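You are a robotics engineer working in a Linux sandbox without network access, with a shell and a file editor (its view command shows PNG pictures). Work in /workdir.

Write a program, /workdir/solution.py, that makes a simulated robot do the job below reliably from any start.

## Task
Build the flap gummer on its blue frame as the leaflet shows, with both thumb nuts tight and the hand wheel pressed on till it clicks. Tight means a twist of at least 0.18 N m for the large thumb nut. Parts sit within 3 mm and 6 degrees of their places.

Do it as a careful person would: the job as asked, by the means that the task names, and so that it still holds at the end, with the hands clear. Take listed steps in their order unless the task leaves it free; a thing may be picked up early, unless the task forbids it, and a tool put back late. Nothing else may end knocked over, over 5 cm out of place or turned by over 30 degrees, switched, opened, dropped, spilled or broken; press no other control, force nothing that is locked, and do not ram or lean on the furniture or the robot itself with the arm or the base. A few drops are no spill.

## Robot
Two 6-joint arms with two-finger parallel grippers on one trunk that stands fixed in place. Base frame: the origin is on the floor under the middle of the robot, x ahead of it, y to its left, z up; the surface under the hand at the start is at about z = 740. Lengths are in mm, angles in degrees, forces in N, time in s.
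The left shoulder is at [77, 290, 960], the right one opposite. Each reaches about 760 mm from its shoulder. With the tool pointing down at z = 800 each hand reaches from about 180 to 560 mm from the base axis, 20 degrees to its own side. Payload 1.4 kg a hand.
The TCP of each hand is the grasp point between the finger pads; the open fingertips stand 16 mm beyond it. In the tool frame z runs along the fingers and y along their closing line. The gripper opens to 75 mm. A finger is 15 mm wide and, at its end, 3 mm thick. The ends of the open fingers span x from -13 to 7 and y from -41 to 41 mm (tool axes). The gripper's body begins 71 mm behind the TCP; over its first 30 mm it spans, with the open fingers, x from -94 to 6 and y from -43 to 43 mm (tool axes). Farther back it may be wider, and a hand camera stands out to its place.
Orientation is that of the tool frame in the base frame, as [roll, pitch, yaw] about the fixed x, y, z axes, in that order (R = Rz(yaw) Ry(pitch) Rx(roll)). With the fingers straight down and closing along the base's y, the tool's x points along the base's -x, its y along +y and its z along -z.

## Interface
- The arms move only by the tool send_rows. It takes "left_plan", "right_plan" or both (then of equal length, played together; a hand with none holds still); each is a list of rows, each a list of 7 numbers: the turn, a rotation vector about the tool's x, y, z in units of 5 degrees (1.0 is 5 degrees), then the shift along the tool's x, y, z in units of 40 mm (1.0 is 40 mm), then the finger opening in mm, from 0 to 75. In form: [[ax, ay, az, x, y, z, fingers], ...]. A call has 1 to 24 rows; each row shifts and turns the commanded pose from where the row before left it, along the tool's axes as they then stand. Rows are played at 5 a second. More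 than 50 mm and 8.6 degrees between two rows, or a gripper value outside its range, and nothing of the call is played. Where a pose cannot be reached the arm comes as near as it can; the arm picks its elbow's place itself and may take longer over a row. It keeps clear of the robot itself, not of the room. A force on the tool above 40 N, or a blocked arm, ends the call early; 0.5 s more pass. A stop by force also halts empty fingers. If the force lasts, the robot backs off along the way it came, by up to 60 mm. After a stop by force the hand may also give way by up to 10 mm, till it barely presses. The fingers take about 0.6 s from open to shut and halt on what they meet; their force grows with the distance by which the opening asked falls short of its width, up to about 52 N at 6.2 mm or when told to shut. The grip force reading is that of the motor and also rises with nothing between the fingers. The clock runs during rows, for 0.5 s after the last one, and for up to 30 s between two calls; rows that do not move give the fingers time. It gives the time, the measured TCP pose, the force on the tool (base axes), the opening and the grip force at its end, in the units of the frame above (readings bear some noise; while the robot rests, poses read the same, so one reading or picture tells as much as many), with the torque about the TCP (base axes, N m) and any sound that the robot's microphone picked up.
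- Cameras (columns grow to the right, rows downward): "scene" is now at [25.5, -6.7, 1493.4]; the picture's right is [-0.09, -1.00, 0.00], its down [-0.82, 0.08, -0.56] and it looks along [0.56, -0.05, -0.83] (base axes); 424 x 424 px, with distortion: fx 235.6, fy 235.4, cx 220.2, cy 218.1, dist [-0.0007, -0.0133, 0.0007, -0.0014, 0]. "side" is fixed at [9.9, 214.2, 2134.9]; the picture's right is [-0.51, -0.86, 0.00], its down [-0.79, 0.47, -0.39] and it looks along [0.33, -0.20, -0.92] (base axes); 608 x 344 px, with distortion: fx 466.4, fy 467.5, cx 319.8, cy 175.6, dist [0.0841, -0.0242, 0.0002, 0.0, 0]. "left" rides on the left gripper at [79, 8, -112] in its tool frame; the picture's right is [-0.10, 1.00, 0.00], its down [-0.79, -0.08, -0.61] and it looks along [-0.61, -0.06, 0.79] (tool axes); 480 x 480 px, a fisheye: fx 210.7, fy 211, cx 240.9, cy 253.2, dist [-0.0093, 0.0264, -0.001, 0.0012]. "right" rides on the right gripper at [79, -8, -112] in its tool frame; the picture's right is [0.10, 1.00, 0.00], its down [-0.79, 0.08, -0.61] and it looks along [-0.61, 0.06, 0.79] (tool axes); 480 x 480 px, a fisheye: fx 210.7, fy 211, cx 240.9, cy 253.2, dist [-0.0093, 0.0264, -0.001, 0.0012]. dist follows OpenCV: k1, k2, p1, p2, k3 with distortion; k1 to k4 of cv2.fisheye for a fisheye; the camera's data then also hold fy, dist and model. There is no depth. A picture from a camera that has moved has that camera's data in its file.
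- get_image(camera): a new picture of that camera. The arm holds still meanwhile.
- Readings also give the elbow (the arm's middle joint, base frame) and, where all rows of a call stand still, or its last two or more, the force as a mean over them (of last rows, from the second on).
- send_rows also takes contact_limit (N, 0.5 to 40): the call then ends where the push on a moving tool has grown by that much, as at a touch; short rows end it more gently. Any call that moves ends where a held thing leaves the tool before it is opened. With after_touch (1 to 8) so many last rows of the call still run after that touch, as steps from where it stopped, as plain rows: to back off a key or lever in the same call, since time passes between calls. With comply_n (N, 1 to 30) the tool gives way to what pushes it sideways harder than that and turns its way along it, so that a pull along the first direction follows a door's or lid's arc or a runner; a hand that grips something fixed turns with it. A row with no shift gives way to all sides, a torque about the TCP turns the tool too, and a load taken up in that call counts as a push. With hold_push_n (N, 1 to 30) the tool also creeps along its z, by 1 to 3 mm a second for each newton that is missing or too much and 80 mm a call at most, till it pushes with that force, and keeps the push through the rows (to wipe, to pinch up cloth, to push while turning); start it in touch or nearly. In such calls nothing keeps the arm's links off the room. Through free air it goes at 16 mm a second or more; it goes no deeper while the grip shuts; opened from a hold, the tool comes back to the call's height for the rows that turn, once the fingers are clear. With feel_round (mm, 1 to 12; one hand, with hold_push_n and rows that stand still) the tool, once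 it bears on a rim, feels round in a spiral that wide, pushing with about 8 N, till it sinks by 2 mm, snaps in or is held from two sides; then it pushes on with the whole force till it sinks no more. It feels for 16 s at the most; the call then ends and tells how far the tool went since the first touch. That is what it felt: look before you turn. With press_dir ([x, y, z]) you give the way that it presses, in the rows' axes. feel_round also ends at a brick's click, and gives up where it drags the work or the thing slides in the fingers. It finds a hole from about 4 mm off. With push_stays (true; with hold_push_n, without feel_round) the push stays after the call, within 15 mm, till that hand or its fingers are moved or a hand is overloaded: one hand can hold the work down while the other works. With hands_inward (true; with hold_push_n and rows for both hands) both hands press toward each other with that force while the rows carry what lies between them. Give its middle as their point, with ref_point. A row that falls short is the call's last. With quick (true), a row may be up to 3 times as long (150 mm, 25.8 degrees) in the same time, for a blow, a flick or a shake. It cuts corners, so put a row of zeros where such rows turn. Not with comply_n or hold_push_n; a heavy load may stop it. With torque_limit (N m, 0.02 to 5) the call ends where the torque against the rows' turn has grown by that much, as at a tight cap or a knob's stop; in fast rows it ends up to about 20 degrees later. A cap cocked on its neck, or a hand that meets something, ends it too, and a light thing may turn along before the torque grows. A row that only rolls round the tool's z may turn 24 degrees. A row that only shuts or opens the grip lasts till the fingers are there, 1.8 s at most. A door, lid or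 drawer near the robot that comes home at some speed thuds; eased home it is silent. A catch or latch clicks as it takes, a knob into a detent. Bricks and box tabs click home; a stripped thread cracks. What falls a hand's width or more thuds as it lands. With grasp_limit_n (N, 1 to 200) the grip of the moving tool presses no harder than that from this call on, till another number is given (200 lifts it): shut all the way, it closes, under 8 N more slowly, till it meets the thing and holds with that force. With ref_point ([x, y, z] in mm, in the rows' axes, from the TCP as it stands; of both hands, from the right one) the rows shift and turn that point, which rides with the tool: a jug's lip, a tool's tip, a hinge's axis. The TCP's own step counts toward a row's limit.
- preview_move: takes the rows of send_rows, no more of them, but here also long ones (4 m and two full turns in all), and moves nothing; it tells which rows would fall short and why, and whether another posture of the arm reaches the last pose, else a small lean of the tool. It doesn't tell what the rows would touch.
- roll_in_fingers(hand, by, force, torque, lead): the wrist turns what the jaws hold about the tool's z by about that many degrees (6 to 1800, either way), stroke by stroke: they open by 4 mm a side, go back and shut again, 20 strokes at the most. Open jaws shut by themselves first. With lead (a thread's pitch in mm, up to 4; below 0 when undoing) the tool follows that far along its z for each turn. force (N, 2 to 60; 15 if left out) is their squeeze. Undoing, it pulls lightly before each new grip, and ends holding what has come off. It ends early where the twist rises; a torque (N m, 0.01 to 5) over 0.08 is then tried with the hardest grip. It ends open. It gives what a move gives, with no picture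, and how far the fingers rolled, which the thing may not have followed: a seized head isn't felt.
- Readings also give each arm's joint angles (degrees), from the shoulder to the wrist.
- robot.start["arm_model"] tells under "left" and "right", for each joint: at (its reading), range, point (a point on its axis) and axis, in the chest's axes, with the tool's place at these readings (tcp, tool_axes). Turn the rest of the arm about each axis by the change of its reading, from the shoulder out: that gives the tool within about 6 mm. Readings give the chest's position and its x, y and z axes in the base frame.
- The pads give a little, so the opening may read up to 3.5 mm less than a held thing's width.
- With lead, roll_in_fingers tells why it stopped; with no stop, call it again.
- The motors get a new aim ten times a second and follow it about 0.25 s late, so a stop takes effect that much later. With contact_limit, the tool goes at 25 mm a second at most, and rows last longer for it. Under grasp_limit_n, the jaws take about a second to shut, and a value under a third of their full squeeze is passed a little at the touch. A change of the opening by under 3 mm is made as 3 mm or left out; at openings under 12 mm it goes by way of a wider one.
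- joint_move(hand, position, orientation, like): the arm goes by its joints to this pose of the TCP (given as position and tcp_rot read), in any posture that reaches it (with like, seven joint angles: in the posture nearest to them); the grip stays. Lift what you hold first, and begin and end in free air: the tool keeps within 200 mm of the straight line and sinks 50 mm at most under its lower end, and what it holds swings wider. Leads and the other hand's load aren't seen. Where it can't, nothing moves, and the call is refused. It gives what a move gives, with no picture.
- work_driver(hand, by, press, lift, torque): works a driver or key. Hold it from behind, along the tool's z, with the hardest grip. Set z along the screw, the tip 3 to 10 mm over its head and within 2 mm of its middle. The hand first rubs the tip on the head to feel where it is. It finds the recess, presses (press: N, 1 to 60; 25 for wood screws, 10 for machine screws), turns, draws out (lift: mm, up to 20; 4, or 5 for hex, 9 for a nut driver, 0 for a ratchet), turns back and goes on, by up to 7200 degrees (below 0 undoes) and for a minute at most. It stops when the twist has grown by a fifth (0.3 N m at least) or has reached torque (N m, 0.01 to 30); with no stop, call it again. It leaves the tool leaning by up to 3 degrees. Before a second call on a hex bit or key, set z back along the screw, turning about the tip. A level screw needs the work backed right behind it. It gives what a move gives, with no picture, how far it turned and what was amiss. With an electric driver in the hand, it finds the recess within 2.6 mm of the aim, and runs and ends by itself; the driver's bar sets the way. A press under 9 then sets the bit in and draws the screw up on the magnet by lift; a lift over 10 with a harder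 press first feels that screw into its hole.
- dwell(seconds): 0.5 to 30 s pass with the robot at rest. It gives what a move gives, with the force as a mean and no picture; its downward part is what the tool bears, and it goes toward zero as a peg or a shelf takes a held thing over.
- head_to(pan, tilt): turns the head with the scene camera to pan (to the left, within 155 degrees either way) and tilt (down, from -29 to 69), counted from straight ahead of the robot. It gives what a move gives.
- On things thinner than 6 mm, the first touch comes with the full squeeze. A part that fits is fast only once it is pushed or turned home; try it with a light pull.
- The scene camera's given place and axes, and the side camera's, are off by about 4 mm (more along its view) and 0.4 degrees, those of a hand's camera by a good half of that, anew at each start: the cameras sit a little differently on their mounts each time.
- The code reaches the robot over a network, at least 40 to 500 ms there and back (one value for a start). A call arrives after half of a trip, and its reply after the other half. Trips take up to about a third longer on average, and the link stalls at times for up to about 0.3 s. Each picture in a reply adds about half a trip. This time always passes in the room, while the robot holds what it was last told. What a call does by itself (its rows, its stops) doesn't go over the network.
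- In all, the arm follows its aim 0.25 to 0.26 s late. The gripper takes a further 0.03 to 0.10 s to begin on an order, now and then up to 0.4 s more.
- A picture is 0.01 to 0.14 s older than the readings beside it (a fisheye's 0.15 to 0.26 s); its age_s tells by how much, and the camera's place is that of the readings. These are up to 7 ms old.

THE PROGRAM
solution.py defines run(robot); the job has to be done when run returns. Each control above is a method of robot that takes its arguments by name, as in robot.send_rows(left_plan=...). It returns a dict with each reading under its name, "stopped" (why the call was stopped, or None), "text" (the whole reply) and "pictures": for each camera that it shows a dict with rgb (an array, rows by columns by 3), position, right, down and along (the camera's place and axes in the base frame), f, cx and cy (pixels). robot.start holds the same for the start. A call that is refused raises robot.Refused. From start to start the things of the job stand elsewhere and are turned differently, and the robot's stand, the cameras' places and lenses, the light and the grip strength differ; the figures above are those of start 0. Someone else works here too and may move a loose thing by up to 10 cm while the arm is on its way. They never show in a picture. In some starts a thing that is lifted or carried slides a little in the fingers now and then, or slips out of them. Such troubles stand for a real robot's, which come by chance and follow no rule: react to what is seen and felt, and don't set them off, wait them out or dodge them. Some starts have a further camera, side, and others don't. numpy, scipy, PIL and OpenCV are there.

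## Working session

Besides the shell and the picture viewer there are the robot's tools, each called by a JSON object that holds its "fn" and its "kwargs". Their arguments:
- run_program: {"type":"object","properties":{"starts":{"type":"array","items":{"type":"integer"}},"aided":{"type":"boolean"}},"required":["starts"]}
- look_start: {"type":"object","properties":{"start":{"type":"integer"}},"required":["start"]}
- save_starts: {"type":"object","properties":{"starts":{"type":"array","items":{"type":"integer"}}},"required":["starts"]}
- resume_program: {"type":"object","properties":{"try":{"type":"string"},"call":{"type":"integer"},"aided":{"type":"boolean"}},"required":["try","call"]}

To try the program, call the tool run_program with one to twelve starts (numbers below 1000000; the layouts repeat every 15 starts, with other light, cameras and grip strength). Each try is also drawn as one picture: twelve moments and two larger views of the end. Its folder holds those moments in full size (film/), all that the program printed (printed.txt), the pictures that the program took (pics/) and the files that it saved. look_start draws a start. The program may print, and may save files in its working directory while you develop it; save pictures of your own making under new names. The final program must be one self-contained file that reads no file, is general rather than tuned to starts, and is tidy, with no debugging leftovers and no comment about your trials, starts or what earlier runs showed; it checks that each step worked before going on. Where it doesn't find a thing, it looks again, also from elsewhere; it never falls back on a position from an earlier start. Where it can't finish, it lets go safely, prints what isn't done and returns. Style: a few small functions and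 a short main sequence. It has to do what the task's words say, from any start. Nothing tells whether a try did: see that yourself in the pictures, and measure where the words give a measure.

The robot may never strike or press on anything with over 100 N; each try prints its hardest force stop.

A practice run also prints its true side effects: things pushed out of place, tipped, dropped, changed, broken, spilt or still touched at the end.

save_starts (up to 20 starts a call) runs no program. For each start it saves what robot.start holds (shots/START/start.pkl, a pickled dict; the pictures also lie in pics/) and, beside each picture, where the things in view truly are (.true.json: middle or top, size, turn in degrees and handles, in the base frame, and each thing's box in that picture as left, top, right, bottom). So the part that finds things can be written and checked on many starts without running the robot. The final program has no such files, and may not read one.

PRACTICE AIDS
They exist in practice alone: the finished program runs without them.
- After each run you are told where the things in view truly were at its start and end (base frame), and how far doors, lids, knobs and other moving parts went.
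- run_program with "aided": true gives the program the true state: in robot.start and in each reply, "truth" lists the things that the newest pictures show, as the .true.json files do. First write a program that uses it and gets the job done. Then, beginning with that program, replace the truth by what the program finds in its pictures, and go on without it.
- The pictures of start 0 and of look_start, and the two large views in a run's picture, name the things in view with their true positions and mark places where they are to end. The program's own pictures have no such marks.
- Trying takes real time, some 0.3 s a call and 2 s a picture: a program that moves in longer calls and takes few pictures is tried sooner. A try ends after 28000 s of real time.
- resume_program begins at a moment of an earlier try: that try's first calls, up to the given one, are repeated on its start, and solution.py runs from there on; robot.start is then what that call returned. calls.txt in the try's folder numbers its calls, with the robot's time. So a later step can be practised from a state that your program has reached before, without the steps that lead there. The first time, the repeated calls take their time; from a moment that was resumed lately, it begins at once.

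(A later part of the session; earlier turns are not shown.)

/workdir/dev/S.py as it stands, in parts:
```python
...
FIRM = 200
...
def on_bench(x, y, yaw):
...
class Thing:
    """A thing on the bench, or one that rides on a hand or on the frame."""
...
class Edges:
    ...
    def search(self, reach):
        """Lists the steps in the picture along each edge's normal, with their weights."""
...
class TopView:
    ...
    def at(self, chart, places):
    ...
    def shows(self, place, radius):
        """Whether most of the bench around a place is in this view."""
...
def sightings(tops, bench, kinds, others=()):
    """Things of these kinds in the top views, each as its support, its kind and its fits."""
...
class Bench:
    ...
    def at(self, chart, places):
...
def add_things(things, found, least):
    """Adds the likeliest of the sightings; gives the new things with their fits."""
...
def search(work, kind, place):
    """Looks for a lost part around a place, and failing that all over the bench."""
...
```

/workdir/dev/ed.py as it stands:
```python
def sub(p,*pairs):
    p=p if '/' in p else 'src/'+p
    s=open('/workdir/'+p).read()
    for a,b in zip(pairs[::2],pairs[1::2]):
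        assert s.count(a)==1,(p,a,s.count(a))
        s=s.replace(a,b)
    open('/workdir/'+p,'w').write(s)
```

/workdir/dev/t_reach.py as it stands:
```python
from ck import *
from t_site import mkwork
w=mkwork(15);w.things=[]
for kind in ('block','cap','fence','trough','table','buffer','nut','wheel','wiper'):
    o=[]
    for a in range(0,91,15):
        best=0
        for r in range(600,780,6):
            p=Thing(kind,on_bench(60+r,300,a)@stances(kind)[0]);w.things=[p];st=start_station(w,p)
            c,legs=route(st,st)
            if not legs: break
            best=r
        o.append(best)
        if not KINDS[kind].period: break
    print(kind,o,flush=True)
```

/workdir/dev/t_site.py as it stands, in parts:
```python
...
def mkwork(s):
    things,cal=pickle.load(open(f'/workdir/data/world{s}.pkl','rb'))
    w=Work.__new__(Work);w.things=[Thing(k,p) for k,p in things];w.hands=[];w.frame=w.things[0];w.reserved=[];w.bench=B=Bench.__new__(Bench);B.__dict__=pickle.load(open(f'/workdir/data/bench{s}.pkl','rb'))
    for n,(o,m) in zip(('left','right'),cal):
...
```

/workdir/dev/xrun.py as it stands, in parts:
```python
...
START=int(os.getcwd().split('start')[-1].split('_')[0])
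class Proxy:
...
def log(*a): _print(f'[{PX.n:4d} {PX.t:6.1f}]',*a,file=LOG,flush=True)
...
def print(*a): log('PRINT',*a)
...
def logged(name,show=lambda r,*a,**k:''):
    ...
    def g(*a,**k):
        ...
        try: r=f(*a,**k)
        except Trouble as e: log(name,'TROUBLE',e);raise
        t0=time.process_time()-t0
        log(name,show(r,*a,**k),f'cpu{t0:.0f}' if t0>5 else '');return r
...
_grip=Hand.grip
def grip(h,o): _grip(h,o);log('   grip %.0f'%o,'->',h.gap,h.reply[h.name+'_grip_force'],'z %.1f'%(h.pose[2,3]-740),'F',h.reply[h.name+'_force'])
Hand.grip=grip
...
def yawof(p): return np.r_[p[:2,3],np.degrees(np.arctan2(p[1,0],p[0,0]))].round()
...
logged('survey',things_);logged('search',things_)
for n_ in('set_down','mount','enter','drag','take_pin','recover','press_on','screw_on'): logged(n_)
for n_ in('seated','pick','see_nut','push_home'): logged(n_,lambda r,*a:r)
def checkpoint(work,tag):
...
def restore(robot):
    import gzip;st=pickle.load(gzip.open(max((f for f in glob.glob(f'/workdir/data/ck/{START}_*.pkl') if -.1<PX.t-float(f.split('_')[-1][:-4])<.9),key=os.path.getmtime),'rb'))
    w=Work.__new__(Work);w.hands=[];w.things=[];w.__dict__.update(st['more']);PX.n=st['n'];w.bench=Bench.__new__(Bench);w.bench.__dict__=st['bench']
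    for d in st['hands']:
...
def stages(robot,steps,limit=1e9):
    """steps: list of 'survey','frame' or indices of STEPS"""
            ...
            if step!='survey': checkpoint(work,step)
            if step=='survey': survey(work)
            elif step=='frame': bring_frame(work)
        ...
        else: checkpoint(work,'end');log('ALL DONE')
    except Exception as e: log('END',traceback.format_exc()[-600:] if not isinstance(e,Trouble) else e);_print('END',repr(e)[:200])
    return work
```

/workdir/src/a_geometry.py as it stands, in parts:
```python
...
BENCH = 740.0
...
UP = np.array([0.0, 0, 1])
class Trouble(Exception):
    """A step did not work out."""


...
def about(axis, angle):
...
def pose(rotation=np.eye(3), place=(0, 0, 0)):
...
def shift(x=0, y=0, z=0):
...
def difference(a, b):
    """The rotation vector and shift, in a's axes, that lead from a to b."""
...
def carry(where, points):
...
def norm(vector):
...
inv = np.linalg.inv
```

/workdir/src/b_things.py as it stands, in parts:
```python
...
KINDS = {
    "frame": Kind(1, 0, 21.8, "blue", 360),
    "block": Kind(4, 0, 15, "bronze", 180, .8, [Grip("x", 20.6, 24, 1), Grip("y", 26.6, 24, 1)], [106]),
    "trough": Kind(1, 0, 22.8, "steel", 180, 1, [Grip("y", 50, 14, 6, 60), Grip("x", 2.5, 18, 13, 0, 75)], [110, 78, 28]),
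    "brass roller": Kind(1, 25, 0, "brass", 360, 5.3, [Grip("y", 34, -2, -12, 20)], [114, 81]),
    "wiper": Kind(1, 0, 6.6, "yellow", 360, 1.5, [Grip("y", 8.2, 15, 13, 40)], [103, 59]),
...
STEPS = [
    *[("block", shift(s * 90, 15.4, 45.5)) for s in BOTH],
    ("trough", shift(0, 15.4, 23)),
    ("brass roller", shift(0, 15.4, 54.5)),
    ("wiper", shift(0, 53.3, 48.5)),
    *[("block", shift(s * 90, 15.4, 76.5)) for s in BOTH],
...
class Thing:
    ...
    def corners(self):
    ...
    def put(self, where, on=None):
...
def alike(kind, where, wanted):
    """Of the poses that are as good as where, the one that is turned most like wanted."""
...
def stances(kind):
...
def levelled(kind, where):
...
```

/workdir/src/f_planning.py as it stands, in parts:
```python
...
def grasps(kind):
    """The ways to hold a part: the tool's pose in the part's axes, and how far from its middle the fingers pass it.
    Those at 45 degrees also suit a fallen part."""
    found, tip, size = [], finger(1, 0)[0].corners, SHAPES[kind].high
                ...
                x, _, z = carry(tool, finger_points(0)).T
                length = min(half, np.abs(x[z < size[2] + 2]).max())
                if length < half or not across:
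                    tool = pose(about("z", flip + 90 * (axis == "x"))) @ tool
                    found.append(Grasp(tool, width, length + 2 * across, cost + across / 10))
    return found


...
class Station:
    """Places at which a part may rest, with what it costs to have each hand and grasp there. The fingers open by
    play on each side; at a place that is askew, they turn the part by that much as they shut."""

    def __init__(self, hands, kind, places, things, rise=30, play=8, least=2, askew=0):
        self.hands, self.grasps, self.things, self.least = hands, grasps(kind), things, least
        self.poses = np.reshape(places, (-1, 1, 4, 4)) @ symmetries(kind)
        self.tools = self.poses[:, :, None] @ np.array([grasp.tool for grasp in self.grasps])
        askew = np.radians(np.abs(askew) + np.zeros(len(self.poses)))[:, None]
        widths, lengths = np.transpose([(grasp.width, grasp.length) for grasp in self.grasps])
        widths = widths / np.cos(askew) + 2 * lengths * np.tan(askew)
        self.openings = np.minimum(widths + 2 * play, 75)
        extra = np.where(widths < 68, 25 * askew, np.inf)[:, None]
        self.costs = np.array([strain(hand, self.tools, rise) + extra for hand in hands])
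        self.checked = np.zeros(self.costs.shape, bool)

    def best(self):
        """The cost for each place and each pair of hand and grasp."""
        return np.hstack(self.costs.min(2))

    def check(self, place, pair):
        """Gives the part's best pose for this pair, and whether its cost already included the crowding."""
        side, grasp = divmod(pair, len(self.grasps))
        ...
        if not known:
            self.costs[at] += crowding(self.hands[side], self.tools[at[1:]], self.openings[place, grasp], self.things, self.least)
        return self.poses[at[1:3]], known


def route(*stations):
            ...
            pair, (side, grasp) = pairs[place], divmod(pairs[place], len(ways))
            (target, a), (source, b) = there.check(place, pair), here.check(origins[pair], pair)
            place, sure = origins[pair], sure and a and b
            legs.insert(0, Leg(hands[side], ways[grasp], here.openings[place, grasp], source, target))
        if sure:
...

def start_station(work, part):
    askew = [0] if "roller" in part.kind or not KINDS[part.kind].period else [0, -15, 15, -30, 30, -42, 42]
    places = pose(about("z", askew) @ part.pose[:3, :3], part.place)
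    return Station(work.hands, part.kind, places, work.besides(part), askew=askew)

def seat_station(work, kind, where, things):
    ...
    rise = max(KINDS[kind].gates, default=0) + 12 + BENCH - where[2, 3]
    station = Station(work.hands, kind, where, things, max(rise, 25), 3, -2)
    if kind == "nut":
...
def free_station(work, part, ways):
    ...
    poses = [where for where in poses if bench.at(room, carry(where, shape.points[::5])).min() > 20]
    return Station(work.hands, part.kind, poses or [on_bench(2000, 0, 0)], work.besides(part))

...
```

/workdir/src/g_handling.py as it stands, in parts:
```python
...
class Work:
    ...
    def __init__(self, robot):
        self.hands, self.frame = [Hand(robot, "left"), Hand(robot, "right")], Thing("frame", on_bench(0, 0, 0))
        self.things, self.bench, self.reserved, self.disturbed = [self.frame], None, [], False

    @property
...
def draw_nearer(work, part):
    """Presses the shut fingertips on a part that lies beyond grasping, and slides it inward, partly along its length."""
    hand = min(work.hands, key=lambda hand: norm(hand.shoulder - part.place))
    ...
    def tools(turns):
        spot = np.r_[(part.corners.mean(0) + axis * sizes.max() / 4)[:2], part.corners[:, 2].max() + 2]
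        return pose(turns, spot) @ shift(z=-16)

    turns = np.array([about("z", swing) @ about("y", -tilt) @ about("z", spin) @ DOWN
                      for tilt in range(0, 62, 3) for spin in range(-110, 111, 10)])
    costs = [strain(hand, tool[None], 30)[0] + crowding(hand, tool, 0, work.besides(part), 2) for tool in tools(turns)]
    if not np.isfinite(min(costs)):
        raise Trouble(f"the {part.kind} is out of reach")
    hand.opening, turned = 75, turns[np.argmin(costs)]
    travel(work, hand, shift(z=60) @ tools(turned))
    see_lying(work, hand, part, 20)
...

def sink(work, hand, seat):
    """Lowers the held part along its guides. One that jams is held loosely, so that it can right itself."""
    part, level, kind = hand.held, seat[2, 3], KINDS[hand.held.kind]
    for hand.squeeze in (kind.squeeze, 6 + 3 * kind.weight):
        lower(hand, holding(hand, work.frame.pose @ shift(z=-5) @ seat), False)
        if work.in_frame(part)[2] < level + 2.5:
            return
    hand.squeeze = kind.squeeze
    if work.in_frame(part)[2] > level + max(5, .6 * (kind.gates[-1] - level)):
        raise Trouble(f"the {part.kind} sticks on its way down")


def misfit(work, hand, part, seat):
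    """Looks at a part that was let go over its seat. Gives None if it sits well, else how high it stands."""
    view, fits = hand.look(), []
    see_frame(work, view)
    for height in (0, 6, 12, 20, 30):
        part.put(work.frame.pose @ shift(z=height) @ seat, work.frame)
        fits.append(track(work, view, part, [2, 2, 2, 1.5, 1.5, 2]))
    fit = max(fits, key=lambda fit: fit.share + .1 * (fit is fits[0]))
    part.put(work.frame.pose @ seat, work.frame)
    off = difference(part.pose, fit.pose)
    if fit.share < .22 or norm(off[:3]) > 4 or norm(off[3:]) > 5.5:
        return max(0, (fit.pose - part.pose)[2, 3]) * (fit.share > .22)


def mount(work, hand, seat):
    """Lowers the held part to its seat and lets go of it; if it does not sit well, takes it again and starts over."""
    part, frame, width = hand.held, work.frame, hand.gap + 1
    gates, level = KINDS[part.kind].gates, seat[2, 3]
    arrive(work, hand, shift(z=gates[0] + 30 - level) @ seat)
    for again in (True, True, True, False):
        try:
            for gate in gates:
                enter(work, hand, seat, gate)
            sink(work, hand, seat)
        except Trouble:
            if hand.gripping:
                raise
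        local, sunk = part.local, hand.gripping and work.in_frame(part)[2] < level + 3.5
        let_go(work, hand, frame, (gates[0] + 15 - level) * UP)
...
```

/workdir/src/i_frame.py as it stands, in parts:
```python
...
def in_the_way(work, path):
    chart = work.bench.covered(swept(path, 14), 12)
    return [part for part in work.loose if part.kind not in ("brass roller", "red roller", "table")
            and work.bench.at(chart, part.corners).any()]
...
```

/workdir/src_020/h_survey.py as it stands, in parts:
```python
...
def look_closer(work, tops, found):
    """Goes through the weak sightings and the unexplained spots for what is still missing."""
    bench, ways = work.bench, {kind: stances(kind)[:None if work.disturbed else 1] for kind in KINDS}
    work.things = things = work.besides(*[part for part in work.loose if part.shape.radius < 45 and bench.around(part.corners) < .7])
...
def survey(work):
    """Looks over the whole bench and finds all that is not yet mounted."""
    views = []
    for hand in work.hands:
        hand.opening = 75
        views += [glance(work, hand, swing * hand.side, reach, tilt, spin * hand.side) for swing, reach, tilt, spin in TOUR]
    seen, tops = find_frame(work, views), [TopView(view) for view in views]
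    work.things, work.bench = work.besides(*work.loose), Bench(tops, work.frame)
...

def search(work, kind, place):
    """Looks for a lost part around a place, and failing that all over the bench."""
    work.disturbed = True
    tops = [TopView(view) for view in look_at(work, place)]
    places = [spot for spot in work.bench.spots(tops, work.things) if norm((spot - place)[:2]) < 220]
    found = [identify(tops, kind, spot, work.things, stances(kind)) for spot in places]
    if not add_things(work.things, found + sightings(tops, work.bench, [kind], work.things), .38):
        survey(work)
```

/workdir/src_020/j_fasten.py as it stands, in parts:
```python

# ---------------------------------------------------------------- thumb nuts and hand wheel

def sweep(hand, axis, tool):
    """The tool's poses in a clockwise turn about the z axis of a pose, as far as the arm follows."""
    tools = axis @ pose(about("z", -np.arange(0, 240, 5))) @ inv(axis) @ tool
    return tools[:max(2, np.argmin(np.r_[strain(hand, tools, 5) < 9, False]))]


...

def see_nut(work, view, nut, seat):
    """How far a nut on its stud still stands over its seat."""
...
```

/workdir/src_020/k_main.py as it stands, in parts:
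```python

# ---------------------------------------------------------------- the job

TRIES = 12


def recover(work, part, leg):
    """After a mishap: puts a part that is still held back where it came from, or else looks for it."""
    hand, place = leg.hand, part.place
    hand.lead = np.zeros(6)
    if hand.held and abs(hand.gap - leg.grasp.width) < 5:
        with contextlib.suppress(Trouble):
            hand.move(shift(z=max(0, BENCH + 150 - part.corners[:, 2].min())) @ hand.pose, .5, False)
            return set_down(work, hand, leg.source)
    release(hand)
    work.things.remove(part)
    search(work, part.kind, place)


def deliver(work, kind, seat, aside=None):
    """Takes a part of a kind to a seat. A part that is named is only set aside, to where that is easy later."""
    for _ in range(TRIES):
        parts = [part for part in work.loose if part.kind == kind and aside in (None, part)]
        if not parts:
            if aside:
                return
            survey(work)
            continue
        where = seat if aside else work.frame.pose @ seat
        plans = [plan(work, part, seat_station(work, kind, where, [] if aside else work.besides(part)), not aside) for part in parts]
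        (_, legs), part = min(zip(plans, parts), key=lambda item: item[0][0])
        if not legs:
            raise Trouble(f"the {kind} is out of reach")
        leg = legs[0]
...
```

```bash
cd /workdir; cat > /tmp/e.py <<'E'
from ed import sub
s=open('/workdir/src/g_handling.py').read()
s=s[:s.index('def sink(')]+'''def sink(work, hand, seat):
    """Lowers the held part along its guides. One that jams is held loosely, so that it can right itself."""
    part, level, kind = hand.held, seat[2, 3], KINDS[hand.held.kind]
    for squeeze in (kind.squeeze, 7 + 3 * kind.weight):
        hand.squeeze = squeeze
        lower(hand, holding(hand, work.frame.pose @ shift(z=-5) @ seat), False)
        if work.in_frame(part)[2] < level + 2.5:
            return True
    if work.in_frame(part)[2] > level + max(5, .6 * (kind.gates[-1] - level)):
        hand.squeeze = kind.squeeze
        raise Trouble(f"the {part.kind} sticks on its way down")
    return False


def see_mounted(work, view, part, seat, heights):
    """Looks for a part at these heights over its seat. Gives by how much it is turned and shifted, if it shows."""
    see_frame(work, view)
    fits = []
    for height in heights:
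        part.put(work.frame.pose @ shift(z=height) @ seat, work.frame)
        fits.append(track(work, view, part, [2, 2, 2, 1.2, 1.2, 2]))
    fit = max(fits, key=lambda fit: fit.share + .1 * (fit is fits[0]))
    part.put(work.frame.pose @ seat, work.frame)
    return np.r_[difference(part.pose, fit.pose)[:3], (fit.pose - part.pose)[:3, 3]] if fit.share > .22 else None


def mount(work, hand, seat):
    """Lowers the held part to its seat and lets go of it; if it does not sit well, takes it again and starts over."""
    part, frame, width = hand.held, work.frame, hand.gap + 1
    gates, level = KINDS[part.kind].gates, seat[2, 3]
    arrive(work, hand, shift(z=gates[0] + 30 - level) @ seat)
    for last in (False, False, False, True):
        local, sunk = part.local, False
        try:
            for gate in gates:
                enter(work, hand, seat, gate)
            local, sunk = part.local, sink(work, hand, seat)
        except Trouble:
            if hand.gripping:
                raise
        let_go(work, hand, frame, (gates[0] + 15 - level) * UP)
        off = see_mounted(work, hand.look(), part, seat, (0, 6, 12, 20, 30))
        if off is None and not sunk:
            break
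        if off is None or norm(off[:3]) < 4 and norm(off[3:]) < 5.5 or sunk and last:
            return
        lower(hand, frame.pose @ shift(z=max(0, off[5])) @ seat @ inv(local))
        shut_on(hand, part, width)
        part.on, part.local = hand, local
    raise Trouble(f"the {part.kind} does not sit at its place")
'''
open('/workdir/src/g_handling.py','w').write(s)
s=open('/workdir/src/j_fasten.py').read()
s=s[:s.index('def see_nut(')]+'''def tighten(hand, tools):
    """Turns the nut with a firm grip, a little at a time, till it is tight or the stroke ends."""
    hand.grip(0)
    return any(twist(hand, tools[first:first + 13]) > TIGHT for first in range(0, len(tools) - 1, 12))


def screw_on(work, hand, seat):
    """Sets the held nut on its stud and turns it, stroke by stroke, till it is tight."""
    nut, frame, gate = hand.held, work.frame, KINDS["nut"].gates[0]
    arrive(work, hand, shift(z=gate + 30 - seat[2, 3]) @ seat)
    with contextlib.suppress(Trouble):
        enter(work, hand, seat, gate, 1.9)
        twist(hand, sweep(hand, pose(place=nut.place), hand.pose))
    if hand.gripping and work.in_frame(nut)[2] > gate - 1.5:
        raise Trouble("the nut does not go on its stud")
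    let_go(work, hand, frame, 30 * UP)
    stroke, height = inv(frame.pose) @ longest_sweep(hand, frame.pose @ seat), 6.5
    travel(work, hand, shift(z=35) @ frame.pose @ stroke[0])
    see_frame(work, hand.look(), 10)
    hand.opening = 45
    lower(hand, frame.pose @ stroke[0])
    for _ in range(1400 // len(stroke)):
        off = see_mounted(work, hand.look(), nut, seat, (height, 0, 3, 7))
        if off is None:
            raise Trouble("the nut is not on its stud")
        height, tools = off[5], frame.pose @ stroke
        hand.settle(tools[0], nut.place, np.array([2, 2, 4, 1.2, 1.2, 2]), tries=2)
        if height > 3:
            hand.grip(0, 20)
            twist(hand, tools)
        elif tighten(hand, tools):
            return release(hand)
        hand.grip(45)
        hand.glide(hand.joints_for(tools[norm(hand.joints_for(tools) - hand.joints).argmin()::-1]), 1.25)
        hand.jump(hand.aim)
    raise Unfinished("the nut does not get tight")


def push_home(hand, way):
    """Pushes what the fingers hold along a direction, harder and harder, till it snaps in."""
    start, hand.heard = hand.pose, ""
    for force in range(4, 33, 4):
        hand.lead = hand.give(hand.joints, hand.held.place, force * way)
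        hand.move(shift(*way * ((hand.pose - start)[:3, 3] @ way + 2)) @ start, .1, False)
        if "snap" in hand.heard or "click" in hand.heard:
            return True
    return False


def thread(work, hand, seat):
    """Slides the held wheel along the shaft's axis; tells whether it went over the shaft's end."""
    for out in (17, 14, 12, 10, 8, 6):
        line_up(work, hand, shift(out) @ seat, False)
        if work.in_frame(hand.held)[0] < seat[0, 3] + 9:
            return True
    return False


def press_on(work, hand, seat):
    """Slides the held hand wheel on to the roller's shaft and presses till it clicks."""
    frame = work.frame
    arrive(work, hand, shift(32, 0, 12) @ seat)
    lower(hand, holding(hand, frame.pose @ shift(19) @ seat))
    for y, z in ((0, 0), (0, 0), (0, 1.3), (0, -1.3), (1.3, 0), (-1.3, 0)):
        with contextlib.suppress(Trouble):
            if thread(work, hand, shift(0, y, z) @ seat) and push_home(hand, -frame.pose[:3, 0]):
                return let_go(work, hand, frame, frame.pose[:3, :3] @ [30, 0, 30])
        if not hand.gripping:
            break
        hand.lead = np.zeros(6)
        lower(hand, holding(hand, frame.pose @ shift(19) @ seat), False)
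    raise Trouble("the hand wheel does not click")
'''
s=s.replace('''hand wheel

def sweep''','''hand wheel

# The twist, in N mm, that counts as tight: well over what is asked, since the joints' friction blurs the reading.
TIGHT = 380


def sweep''')
open('/workdir/src/j_fasten.py','w').write(s)
sub('a_geometry.py','''    """A step did not work out."""
''','''    """A step did not work out, but may be tried again."""


class Unfinished(Exception):
    """The job cannot be finished."""
''')
open('/workdir/src/k_main.py','w').write('''

# ---------------------------------------------------------------- the job

TRIES = 12


def recover(work, part, leg):
    """After a mishap: puts a part that is still held back where it came from, or else looks for it."""
    hand, place = leg.hand if leg else min(work.hands, key=lambda hand: norm(hand.pose[:3, 3] - part.place)), part.place
    hand.lead = np.zeros(6)
    if hand.held and hand.gripping:
        with contextlib.suppress(Trouble):
            hand.move(shift(z=max(0, BENCH + 150 - part.corners[:, 2].min())) @ hand.pose, .5, False)
            return set_down(work, hand, leg.source)
    work.things.remove(part)
    release(hand)
    search(work, part.kind, place)


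def carry_out(work, part, legs, seat):
    """Takes a part along the first of its legs. Tells whether it has been mounted."""
    leg = legs[0]
    if not pick(work, part, leg):
        return False
    if len(legs) > 1:
        set_down(work, leg.hand, leg.target)
        return False
    fit = {"nut": screw_on, "wheel": press_on}.get(part.kind, mount)
    fit(work, leg.hand, alike(part.kind, seat, leg.seat))
    return True
''')
E
./py /tmp/e.py
```

```text
(no output)
```

```bash
cd /workdir; cat > /tmp/e.py <<'E'
from ed import sub
open('/workdir/src/k_main.py','w').write('''

# ---------------------------------------------------------------- the job

TRIES = 14


def recover(work, part, trouble, leg=None):
    """After a mishap: puts a part that is still held back where it came from, or else looks for it."""
    print(f"Trying again, since {trouble}.")
    hand, place = min(work.hands, key=lambda hand: hand.pose[2, 3]), part.place
    hand.lead = np.zeros(6)
    work.mishaps.append(hand.pose)
    if hand.held and hand.gripping:
        with contextlib.suppress(Trouble):
            hand.move(shift(z=max(0, BENCH + 150 - part.corners[:, 2].min())) @ hand.pose, .5, False)
            return set_down(work, hand, leg.source)
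    work.things.remove(part)
    release(hand)
    search(work, part.kind, place)


def take_along(work, part, legs):
    """Takes a part along the first of its legs, to a free place or to its seat; tells whether it got there."""
    leg = legs[0]
    seat = inv(work.frame.pose) @ leg.target
    try:
        if not pick(work, part, leg):
            return False
        if len(legs) > 1:
            set_down(work, leg.hand, leg.target)
        else:
            {"nut": screw_on, "wheel": press_on}.get(part.kind, mount)(work, leg.hand, seat)
        return True
    except Trouble as trouble:
        recover(work, part, trouble, leg)
        return False


def set_aside(work, part, site):
    """Moves a part to a free place from which it is easily mounted once the frame stands at this site."""
    for _ in range(3):
        legs = plan(work, part, seat_station(work, part.kind, site @ dict(STEPS)[part.kind], []), False)[1]
        if not legs or take_along(work, part, legs) or part not in work.things:
            return


def advance(work, kind, seat):
    """Brings the handiest part of a kind one move nearer to its seat; tells whether it is mounted."""
    plans = [(*plan(work, part, seat_station(work, kind, work.frame.pose @ seat, work.besides(part))), part)
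             for part in work.loose if part.kind == kind]
    if not plans:
        return take_stock(work, [kind])
    _, legs, part = min(plans, key=lambda item: item[0])
    if route(*[start_station(work, part)] * 2)[0] > 70 and "roller" not in kind:
        try:
            return draw_nearer(work, part)
        except Trouble as trouble:
            return recover(work, part, trouble)
    if not legs:
        raise Unfinished(f"the {kind} cannot be brought to its place")
    return take_along(work, part, legs) and len(legs) == 1


def deliver(work, kind, seat):
    for _ in range(TRIES):
        with contextlib.suppress(Trouble):
            if advance(work, kind, seat):
                return
    raise Unfinished(f"the {kind} could not be fitted")


def withdraw(work, hand):
    """Sets down what the hand still holds, and takes it out of the way."""
    with contextlib.suppress(Trouble):
        if hand.held:
            set_down(work, hand, levelled(hand.held.kind, hand.held.pose))
        hand.opening = 75
        park(work, hand)


def run(robot):
    work, steps = Work(robot), list(STEPS)
    try:
        take_stock(work, ["frame", "brass roller"])
        bring_frame(work)
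        while steps:
            deliver(work, *steps[0])
            del steps[0]
    except (Trouble, Unfinished, robot.Refused) as reason:
        print(f"Stopping, since {reason}. Not fitted: {', '.join(kind for kind, _ in steps)}.")
    for hand in sorted(work.hands, key=lambda hand: hand.pose[2, 3]):
        withdraw(work, hand)
''')
sub('i_frame.py','''            with contextlib.suppress(Trouble):
                deliver(work, part.kind, tow.path[-1] @ dict(STEPS)[part.kind], part)
        try:
            pull(work, *tow.strokes[0])
        except Trouble:
            survey(work)
''','''            with contextlib.suppress(Trouble):
                if part in work.things:
                    set_aside(work, part, tow.path[-1])
        try:
            pull(work, *tow.strokes[0])
        except Trouble:
            take_stock(work, ["brass roller"])
''')
sub('g_handling.py','''        self.things, self.bench, self.reserved, self.disturbed = [self.frame], None, [], False
''','''        self.things, self.bench, self.reserved, self.mishaps, self.tours = [self.frame], None, [], [], 0
''')
sub('h_survey.py','stances(kind)[:None if work.disturbed else 1]','stances(kind)[:None if work.mishaps or work.tours > 1 else 1]',
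'''    views = []
    for hand in work.hands:
        hand.opening = 75
        views += [glance(work, hand, swing * hand.side, reach, tilt, spin * hand.side) for swing, reach, tilt, spin in TOUR]
''','''    views, aside = [], (0, 8, -8)[work.tours % 3]
    work.tours += 1
    for hand in work.hands:
        hand.opening = 75
        views += [glance(work, hand, (swing + aside) * hand.side, reach, tilt, (spin + 2 * aside) * hand.side)
                  for swing, reach, tilt, spin in TOUR]
''','''def search(work, kind, place):
    """Looks for a lost part around a place, and failing that all over the bench."""
    work.disturbed = True
''','''def take_stock(work, kinds):
    """Surveys the bench, each time from other places, till a part of each of these kinds is found."""
    for _ in range(3):
        with contextlib.suppress(Trouble):
            survey(work)
            if set(kinds) <= {part.kind for part in work.loose}:
                return
    raise Unfinished(f"the {' or the '.join(kinds)} is not to be found")


def search(work, kind, place):
    """Looks for a lost part around a place."""
''','''    if not add_things(work.things, found + sightings(tops, work.bench, [kind], work.things), .38):
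        survey(work)
''','''    add_things(work.things, found + sightings(tops, work.bench, [kind], work.things), .38)
''')
sub('k_main.py','take_stock(work, ["frame", "brass roller"])','take_stock(work, ["brass roller"])')
sub('h_survey.py','def take_stock(work, kinds):','def take_stock(work, kind):','till a part of each of these kinds is found','till a loose part of this kind is found',
'if set(kinds) <= {part.kind for part in work.loose}:','if any(part.kind == kind for part in work.loose):',"""{' or the '.join(kinds)}""",'{kind}')
sub('k_main.py','["brass roller"]','"brass roller"','take_stock(work, [kind])','take_stock(work, kind)')
sub('i_frame.py','["brass roller"]','"brass roller"')
sub('f_planning.py','''    play on each side; at a place that is askew, they turn the part by that much as they shut."""

    def __init__(self, hands, kind, places, things, rise=30, play=8, least=2, askew=0):
        self.hands, self.grasps, self.things, self.least = hands, grasps(kind), things, least
''','''    play on each side; at a place that is askew, they turn the part by that much as they shut. Poses like those of
    earlier mishaps cost more."""

    def __init__(self, work, kind, places, things, rise=30, play=8, least=2, askew=0):
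        self.hands, self.grasps, self.things, self.least = work.hands, grasps(kind), things, least
''','''        self.costs = np.array([strain(hand, self.tools, rise) + extra for hand in hands])
''','''        for tool in work.mishaps:
            extra = extra + 4 * (np.abs((self.tools - tool)[..., :2, :]) < [.3, .3, .3, 40]).all((-1, -2))
        self.costs = np.array([strain(hand, self.tools, rise) + extra for hand in self.hands])
''','Station(work.hands, part.kind, places,','Station(work, part.kind, places,','Station(work.hands, kind, where,','Station(work, kind, where,','Station(work.hands, part.kind, poses','Station(work, part.kind, poses')
E
./py /tmp/e.py; dev/mk.sh; cat dev/mk.sh; sed -i 's/w.reserved=\[\];w.bench/w.reserved=[];w.mishaps=[];w.tours=1;w.bench/' dev/t_site.py; sed -i "s/w.things=\[\];w.__dict__/w.things=[];w.mishaps=[];w.tours=1;w.__dict__/" dev/ck.py dev/xrun.py; ./py dev/t_reach.py 2>&1 | tail -9
```

```text
#!/bin/bash
# usage: dev/mk.sh [extra files]  -> solution.py = src/*.py + extra
cd /workdir; cat src/[a-y]_*.py "$@" > solution.py; cat src/[a-y]_*.py > dev/S.py; python3 -m py_compile solution.py
block [720, 720, 720, 726, 726, 726, 726]
cap [714, 714, 708, 726, 732, 732, 732]
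fence [708, 708, 720, 726, 726, 726, 726]
trough [774, 768, 738, 690, 654, 678, 708]
table [774, 774, 750, 702, 660, 612, 0]
buffer [714]
nut [714]
wheel [738]
wiper [774, 774, 774, 768, 708, 684, 654]
```

```bash
cd /workdir; cat > /tmp/e.py <<'E'
from ed import sub
sub('f_planning.py','''    """The ways to hold a part: the tool's pose in the part's axes, and how far from its middle the fingers pass it.
    Those at 45 degrees also suit a fallen part."""''','''    """The ways to hold a part: the tool's pose in the part's axes, and how far from their pads the fingers still
    flank it. Those at 45 degrees also suit a fallen part."""''',
'''                length = min(half, np.abs(x[z < size[2] + 2]).max())
                if length < half or not across:
                    tool = pose(about("z", flip + 90 * (axis == "x"))) @ tool
                    found.append(Grasp(tool, width, length + 2 * across, cost + across / 10))
''','''                length = np.abs(x[z < size[2] + 2].clip(-half, half) - off).max()
                if length < half or not across:
                    tool = pose(about("z", flip + 90 * (axis == "x"))) @ tool
                    found.append(Grasp(tool, width, length, cost + across / 10))
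''',
'''play on each side; at a place that is askew, they turn the part by that much as they shut. Poses like those of
    earlier mishaps cost more."""''','''play on each side. A part that really lies askew to a place is turned into it as they shut. Poses like those of
    earlier mishaps cost more."""''','least=2, askew=0):','least=2, really=None):',
'''        askew = np.radians(np.abs(askew) + np.zeros(len(self.poses)))[:, None]
        widths, lengths = np.transpose([(grasp.width, grasp.length) for grasp in self.grasps])
        widths = widths / np.cos(askew) + 2 * lengths * np.tan(askew)
        self.openings = np.minimum(widths + 2 * play, 75)
        extra = np.where(widths < 68, 25 * askew, np.inf)[:, None]
''','''        widths, lengths = np.transpose([(grasp.width, grasp.length) for grasp in self.grasps])
        extra, pads = 0, self.tools @ inv(PAD)
        if really is not None:
            back = (really @ inv(places))[:, None, None]
            askew, off = np.arccos(back[..., 0, 0].clip(-1, 1)), norm((back @ pads - pads)[..., :2, 3])
            widths = widths / np.cos(askew) + 2 * lengths * np.tan(askew) + 2 * off
            extra = np.where((widths < 68) & (off < 8), 25 * askew + off, np.inf)
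        self.openings = np.broadcast_to(np.minimum(widths + 2 * play, 75), self.tools.shape[:3])
''',
'''        """Gives the part's best pose for this pair, and whether its cost already included the crowding."""''',
'''        """Gives the part's best pose for this pair, the opening, and whether the cost already included the crowding."""''',
'''self.openings[place, grasp], self.things, self.least)
        return self.poses[at[1:3]], known''','''self.openings[at[1:]], self.things, self.least)
        return self.poses[at[1:3]], self.openings[at[1:]], known''',
'(target, a), (source, b) =','(target, _, a), (source, opening, b) =','here.openings[place, grasp], source','opening, source',
'''    askew = [0] if "roller" in part.kind or not KINDS[part.kind].period else [0, -15, 15, -30, 30, -42, 42]
    places = pose(about("z", askew) @ part.pose[:3, :3], part.place)
    return Station(work.hands, part.kind, places, work.besides(part), askew=askew)'''.replace('work.hands','work'),
'''    """Where a part lies, also as turned about its middle or, if it is long, about an end."""
    yaws = [] if "roller" in part.kind or not KINDS[part.kind].period else [-15, 15, -30, 30, -42, 42]
    pivots = carry(part.pose, [(x, 0, 0) for x in (0, -75, 75) if abs(x) < part.shape.high[0]])
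    places = [pose(about("z", yaw), pivot) @ shift(*-pivot) @ part.pose for yaw in yaws for pivot in pivots]
    return Station(work, part.kind, np.array([part.pose, *places]), work.besides(part), really=part.pose)''')
E
./py /tmp/e.py; dev/mk.sh; ./py dev/t_reach.py 2>&1 | tail -9
```

```text
block [720, 720, 720, 726, 726, 726, 726]
cap [714, 714, 708, 708, 726, 732, 732]
fence [708, 708, 708, 708, 720, 726, 726]
trough [774, 774, 762, 726, 684, 714, 732]
table [774, 774, 774, 738, 678, 618, 0]
buffer [714]
nut [714]
wheel [738]
wiper [774, 774, 774, 750, 708, 684, 654]
```

```bash
cd /workdir; cat > /tmp/e.py <<'E'
from ed import sub
sub('g_handling.py','''        spot = np.r_[(part.corners.mean(0) + axis * sizes.max() / 4)[:2], part.corners[:, 2].max() + 2]
        return pose(turns, spot) @ shift(z=-16)
''','''        spot = np.r_[(part.corners.mean(0) + axis * sizes.max() / 4)[:2], part.corners[:, 2].max() + 2]
        return pose(turns, spot - (part.kind == "trough") * (21 * UP + 8 * inward)) @ shift(z=-16)
''','''    costs = [strain(hand, tool[None], 30)[0] + crowding(hand, tool, 0, work.besides(part), 2) for tool in tools(turns)]
''','''    costs = strain(hand, tools(turns), 30) + 20 * turns[:, 2, 2]
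    costs = [cost + crowding(hand, tool, 0, work.besides(part), 1) if np.isfinite(cost) else cost
             for cost, tool in zip(costs, tools(turns))]
''','''    travel(work, hand, shift(z=60) @ tools(turned))''','''    travel(work, hand, shift(z=80) @ tools(turned))''',
'''    """Presses the shut fingertips on a part that lies beyond grasping, and slides it inward, partly along its length."""''',
'''    """Presses the shut fingertips on a part that lies beyond grasping, or on the trough's floor, and slides it inward,
    partly along its length.\"\"\"''')
sub('dev/xrun.py',"def grip(h,o): _grip(h,o);log('   grip %.0f'%o,","def grip(h,o,s=FIRM): _grip(h,o,s);log('   grip %.0f/%.0f'%(o,s),",
"('set_down','mount','enter','drag','take_pin','recover','press_on','screw_on')","('set_down','mount','enter','drag','take_pin','recover','press_on','screw_on','draw_nearer')",
"('seated','pick','see_nut','push_home')","('see_mounted','pick','sink','thread','tighten','push_home')",
"except Trouble as e:\n                    if not GO_ON","except (Trouble,Unfinished) as e:\n                    if not GO_ON",
"if step=='survey': survey(work)","if step=='survey': take_stock(work,'brass roller')",
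"if not isinstance(e,Trouble) else e)","if not isinstance(e,(Trouble,Unfinished)) else e)")
E
./py /tmp/e.py; cat > dev/x8.py <<'E'
def nearer(work):
    kind={4:'trough',9:'table',12:'fence',2:'cap'}[START%15]
    part=max((p for p in work.loose if p.kind==kind),key=lambda p:min(norm(h.shoulder-p.place) for h in work.hands))
    log('FAR',kind,yawof(part.pose),min(norm((h.shoulder-part.place)[:2]) for h in work.hands),route(*[start_station(work,part)]*2)[0])
    try: draw_nearer(work,part)
    except Trouble as e: recover(work,part,e)
    log('FAR after',[(yawof(p.pose),route(*[start_station(work,p)]*2)[0]) for p in work.loose if p.kind==kind])
def run(robot):
    global GO_ON,TRIES
    GO_ON,TRIES=True,5
    plans={49:['nearer','frame',2,0,1,3,14],84:['nearer',15,16,17,8,10,12],42:['nearer','frame',15,16,17,4],53:['frame',0,1,3,14,4,5,6,7],59:['frame',8,10,12,9,11,13],
           47:['nearer','frame',8,10,12],18:['frame',0,1,3,14,4],52:['frame',0,1,3,4,5,6,7],31:['frame',15,16,17,4]}
    stages(robot,['survey',*plans[START]],750)
E
dev/mk.sh dev/xrun.py dev/x8.py; cat > dev/t_near.py <<'E'
from ck import *
import S
from t_site import mkwork
class Stop(Exception): pass
def travel(w,h,g): print('  q',h.joints_for(shift(z=-80)@g).round(),'tilt %.0f'%np.degrees(np.arccos(-g[2,2])));raise Stop
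S.travel=travel
w=mkwork(15)
for kind,r,a in (('trough',716,69),('trough',745,69),('table',732,48),('table',757,48),('fence',738,62),('fence',765,62),('cap',740,-76)):
    p=Thing(kind,on_bench(60+r,300,a)@stances(kind)[0]);w.things=[p];t0=time.time();print(kind,r,route(*[start_station(w,p)]*2)[0],end='')
    try: draw_nearer(w,p)
    except Stop: pass
    except Trouble as e: print(e)
E
./py dev/t_near.py; ./py dev/t_tow.py 15 19 24 27 2>&1 | cut -c1-220
```

```text
trough 716 inf  q [  1.  81. -45. -85.  -1. 102.] tilt 48
trough 745 inf  q [  1.  90. -58. -90.  -1.  92.] tilt 57
table 732 inf  q [  -7.   79.  -46.  -79.    5. -102.] tilt 45
table 757 inf  q [  1.  82. -43. -97.  -1. 102.] tilt 57
fence 738 inf  q [  -4.   82.  -43.  -94.    3. -105.] tilt 54
fence 765 infthe fence is out of reach
cap 740 inf  q [  4.  83. -47. -92.  -3. 100.] tilt 54
15 7s [575.  45. -84.] > [ 458.  167. -100.] n 2 cost 27 eff 12 hind 3 ['wip', 'blo', 'tro'] it 0 aside 0
15 3s [463. 158. -99.] > [463. 158. -99.] n 0 cost 16 eff 0 hind 4 [] it 2 aside 3
   blo9 blo12 tro10 bra15 wip10 blo21* blo36 red18 cap32* cap34* buf25* buf28* nut28* nut30* whe19 tab45** fen17 fen23*
19 2s [ 524. -141.  -72.] > [ 378. -123.  -89.] n 2 cost 12 eff 12 hind 0 ['blo', 'blo', 'blo', 'blo'] it 0 aside 0
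19 2s [ 375. -122.  -88.] > [ 375. -122.  -88.] n 0 cost 0 eff 0 hind 0 [] it 2 aside 4
   blo9 blo9 troinf bra13 wip18* blo9 blo9 red11 cap12 cap18 buf13 buf16 nut10 nut9 whe15 tab16 fen21* fen13
24 3s [419. 392. -46.] > [377. 399. -98.] n 2 cost 11 eff 11 hind 0 ['cap', 'blo'] it 0 aside 0
24 2s [ 391.  400. -101.] > [ 391.  400. -101.] n 0 cost 0 eff 0 hind 2 [] it 2 aside 2
   blo9 blo10 tro10 bra12 wip14 blo11 blo13 red9 cap11 cap21* buf13 buf12 nut10 nut17 whe15 tabinf fen29 fen25*
27 4s [594. -10. 109.] > [433.  59.  86.] n 2 cost 14 eff 13 hind 1 ['blo', 'blo', 'blo', 'blo'] it 0 aside 0
27 2s [440.  25.  71.] > [440.  25.  71.] n 0 cost 4 eff 0 hind 1 ['buf'] it 2 aside 5
   blo9 blo9 tro9 bra13 wip9 blo10 blo9 red12 cap12 cap23* buf13 buf13 nut9 nut21* whe17 tab35* fen15 feninf
```

```bash
cd /workdir; ls; wc -l src/*.py solution.py
```

```text
__pycache__
data
dev
pics
py
runs
shots
solution.py
src
src_019
src_020
start0
v
    86 src/a_geometry.py
   150 src/b_shapes.py
    97 src/b_things.py
   189 src/c_vision.py
   208 src/d_arm.py
   291 src/e_finding.py
   183 src/f_planning.py
   333 src/g_handling.py
    88 src/h_survey.py
   176 src/i_frame.py
   102 src/j_fasten.py
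    93 src/k_main.py
  2139 solution.py
  4135 total
```

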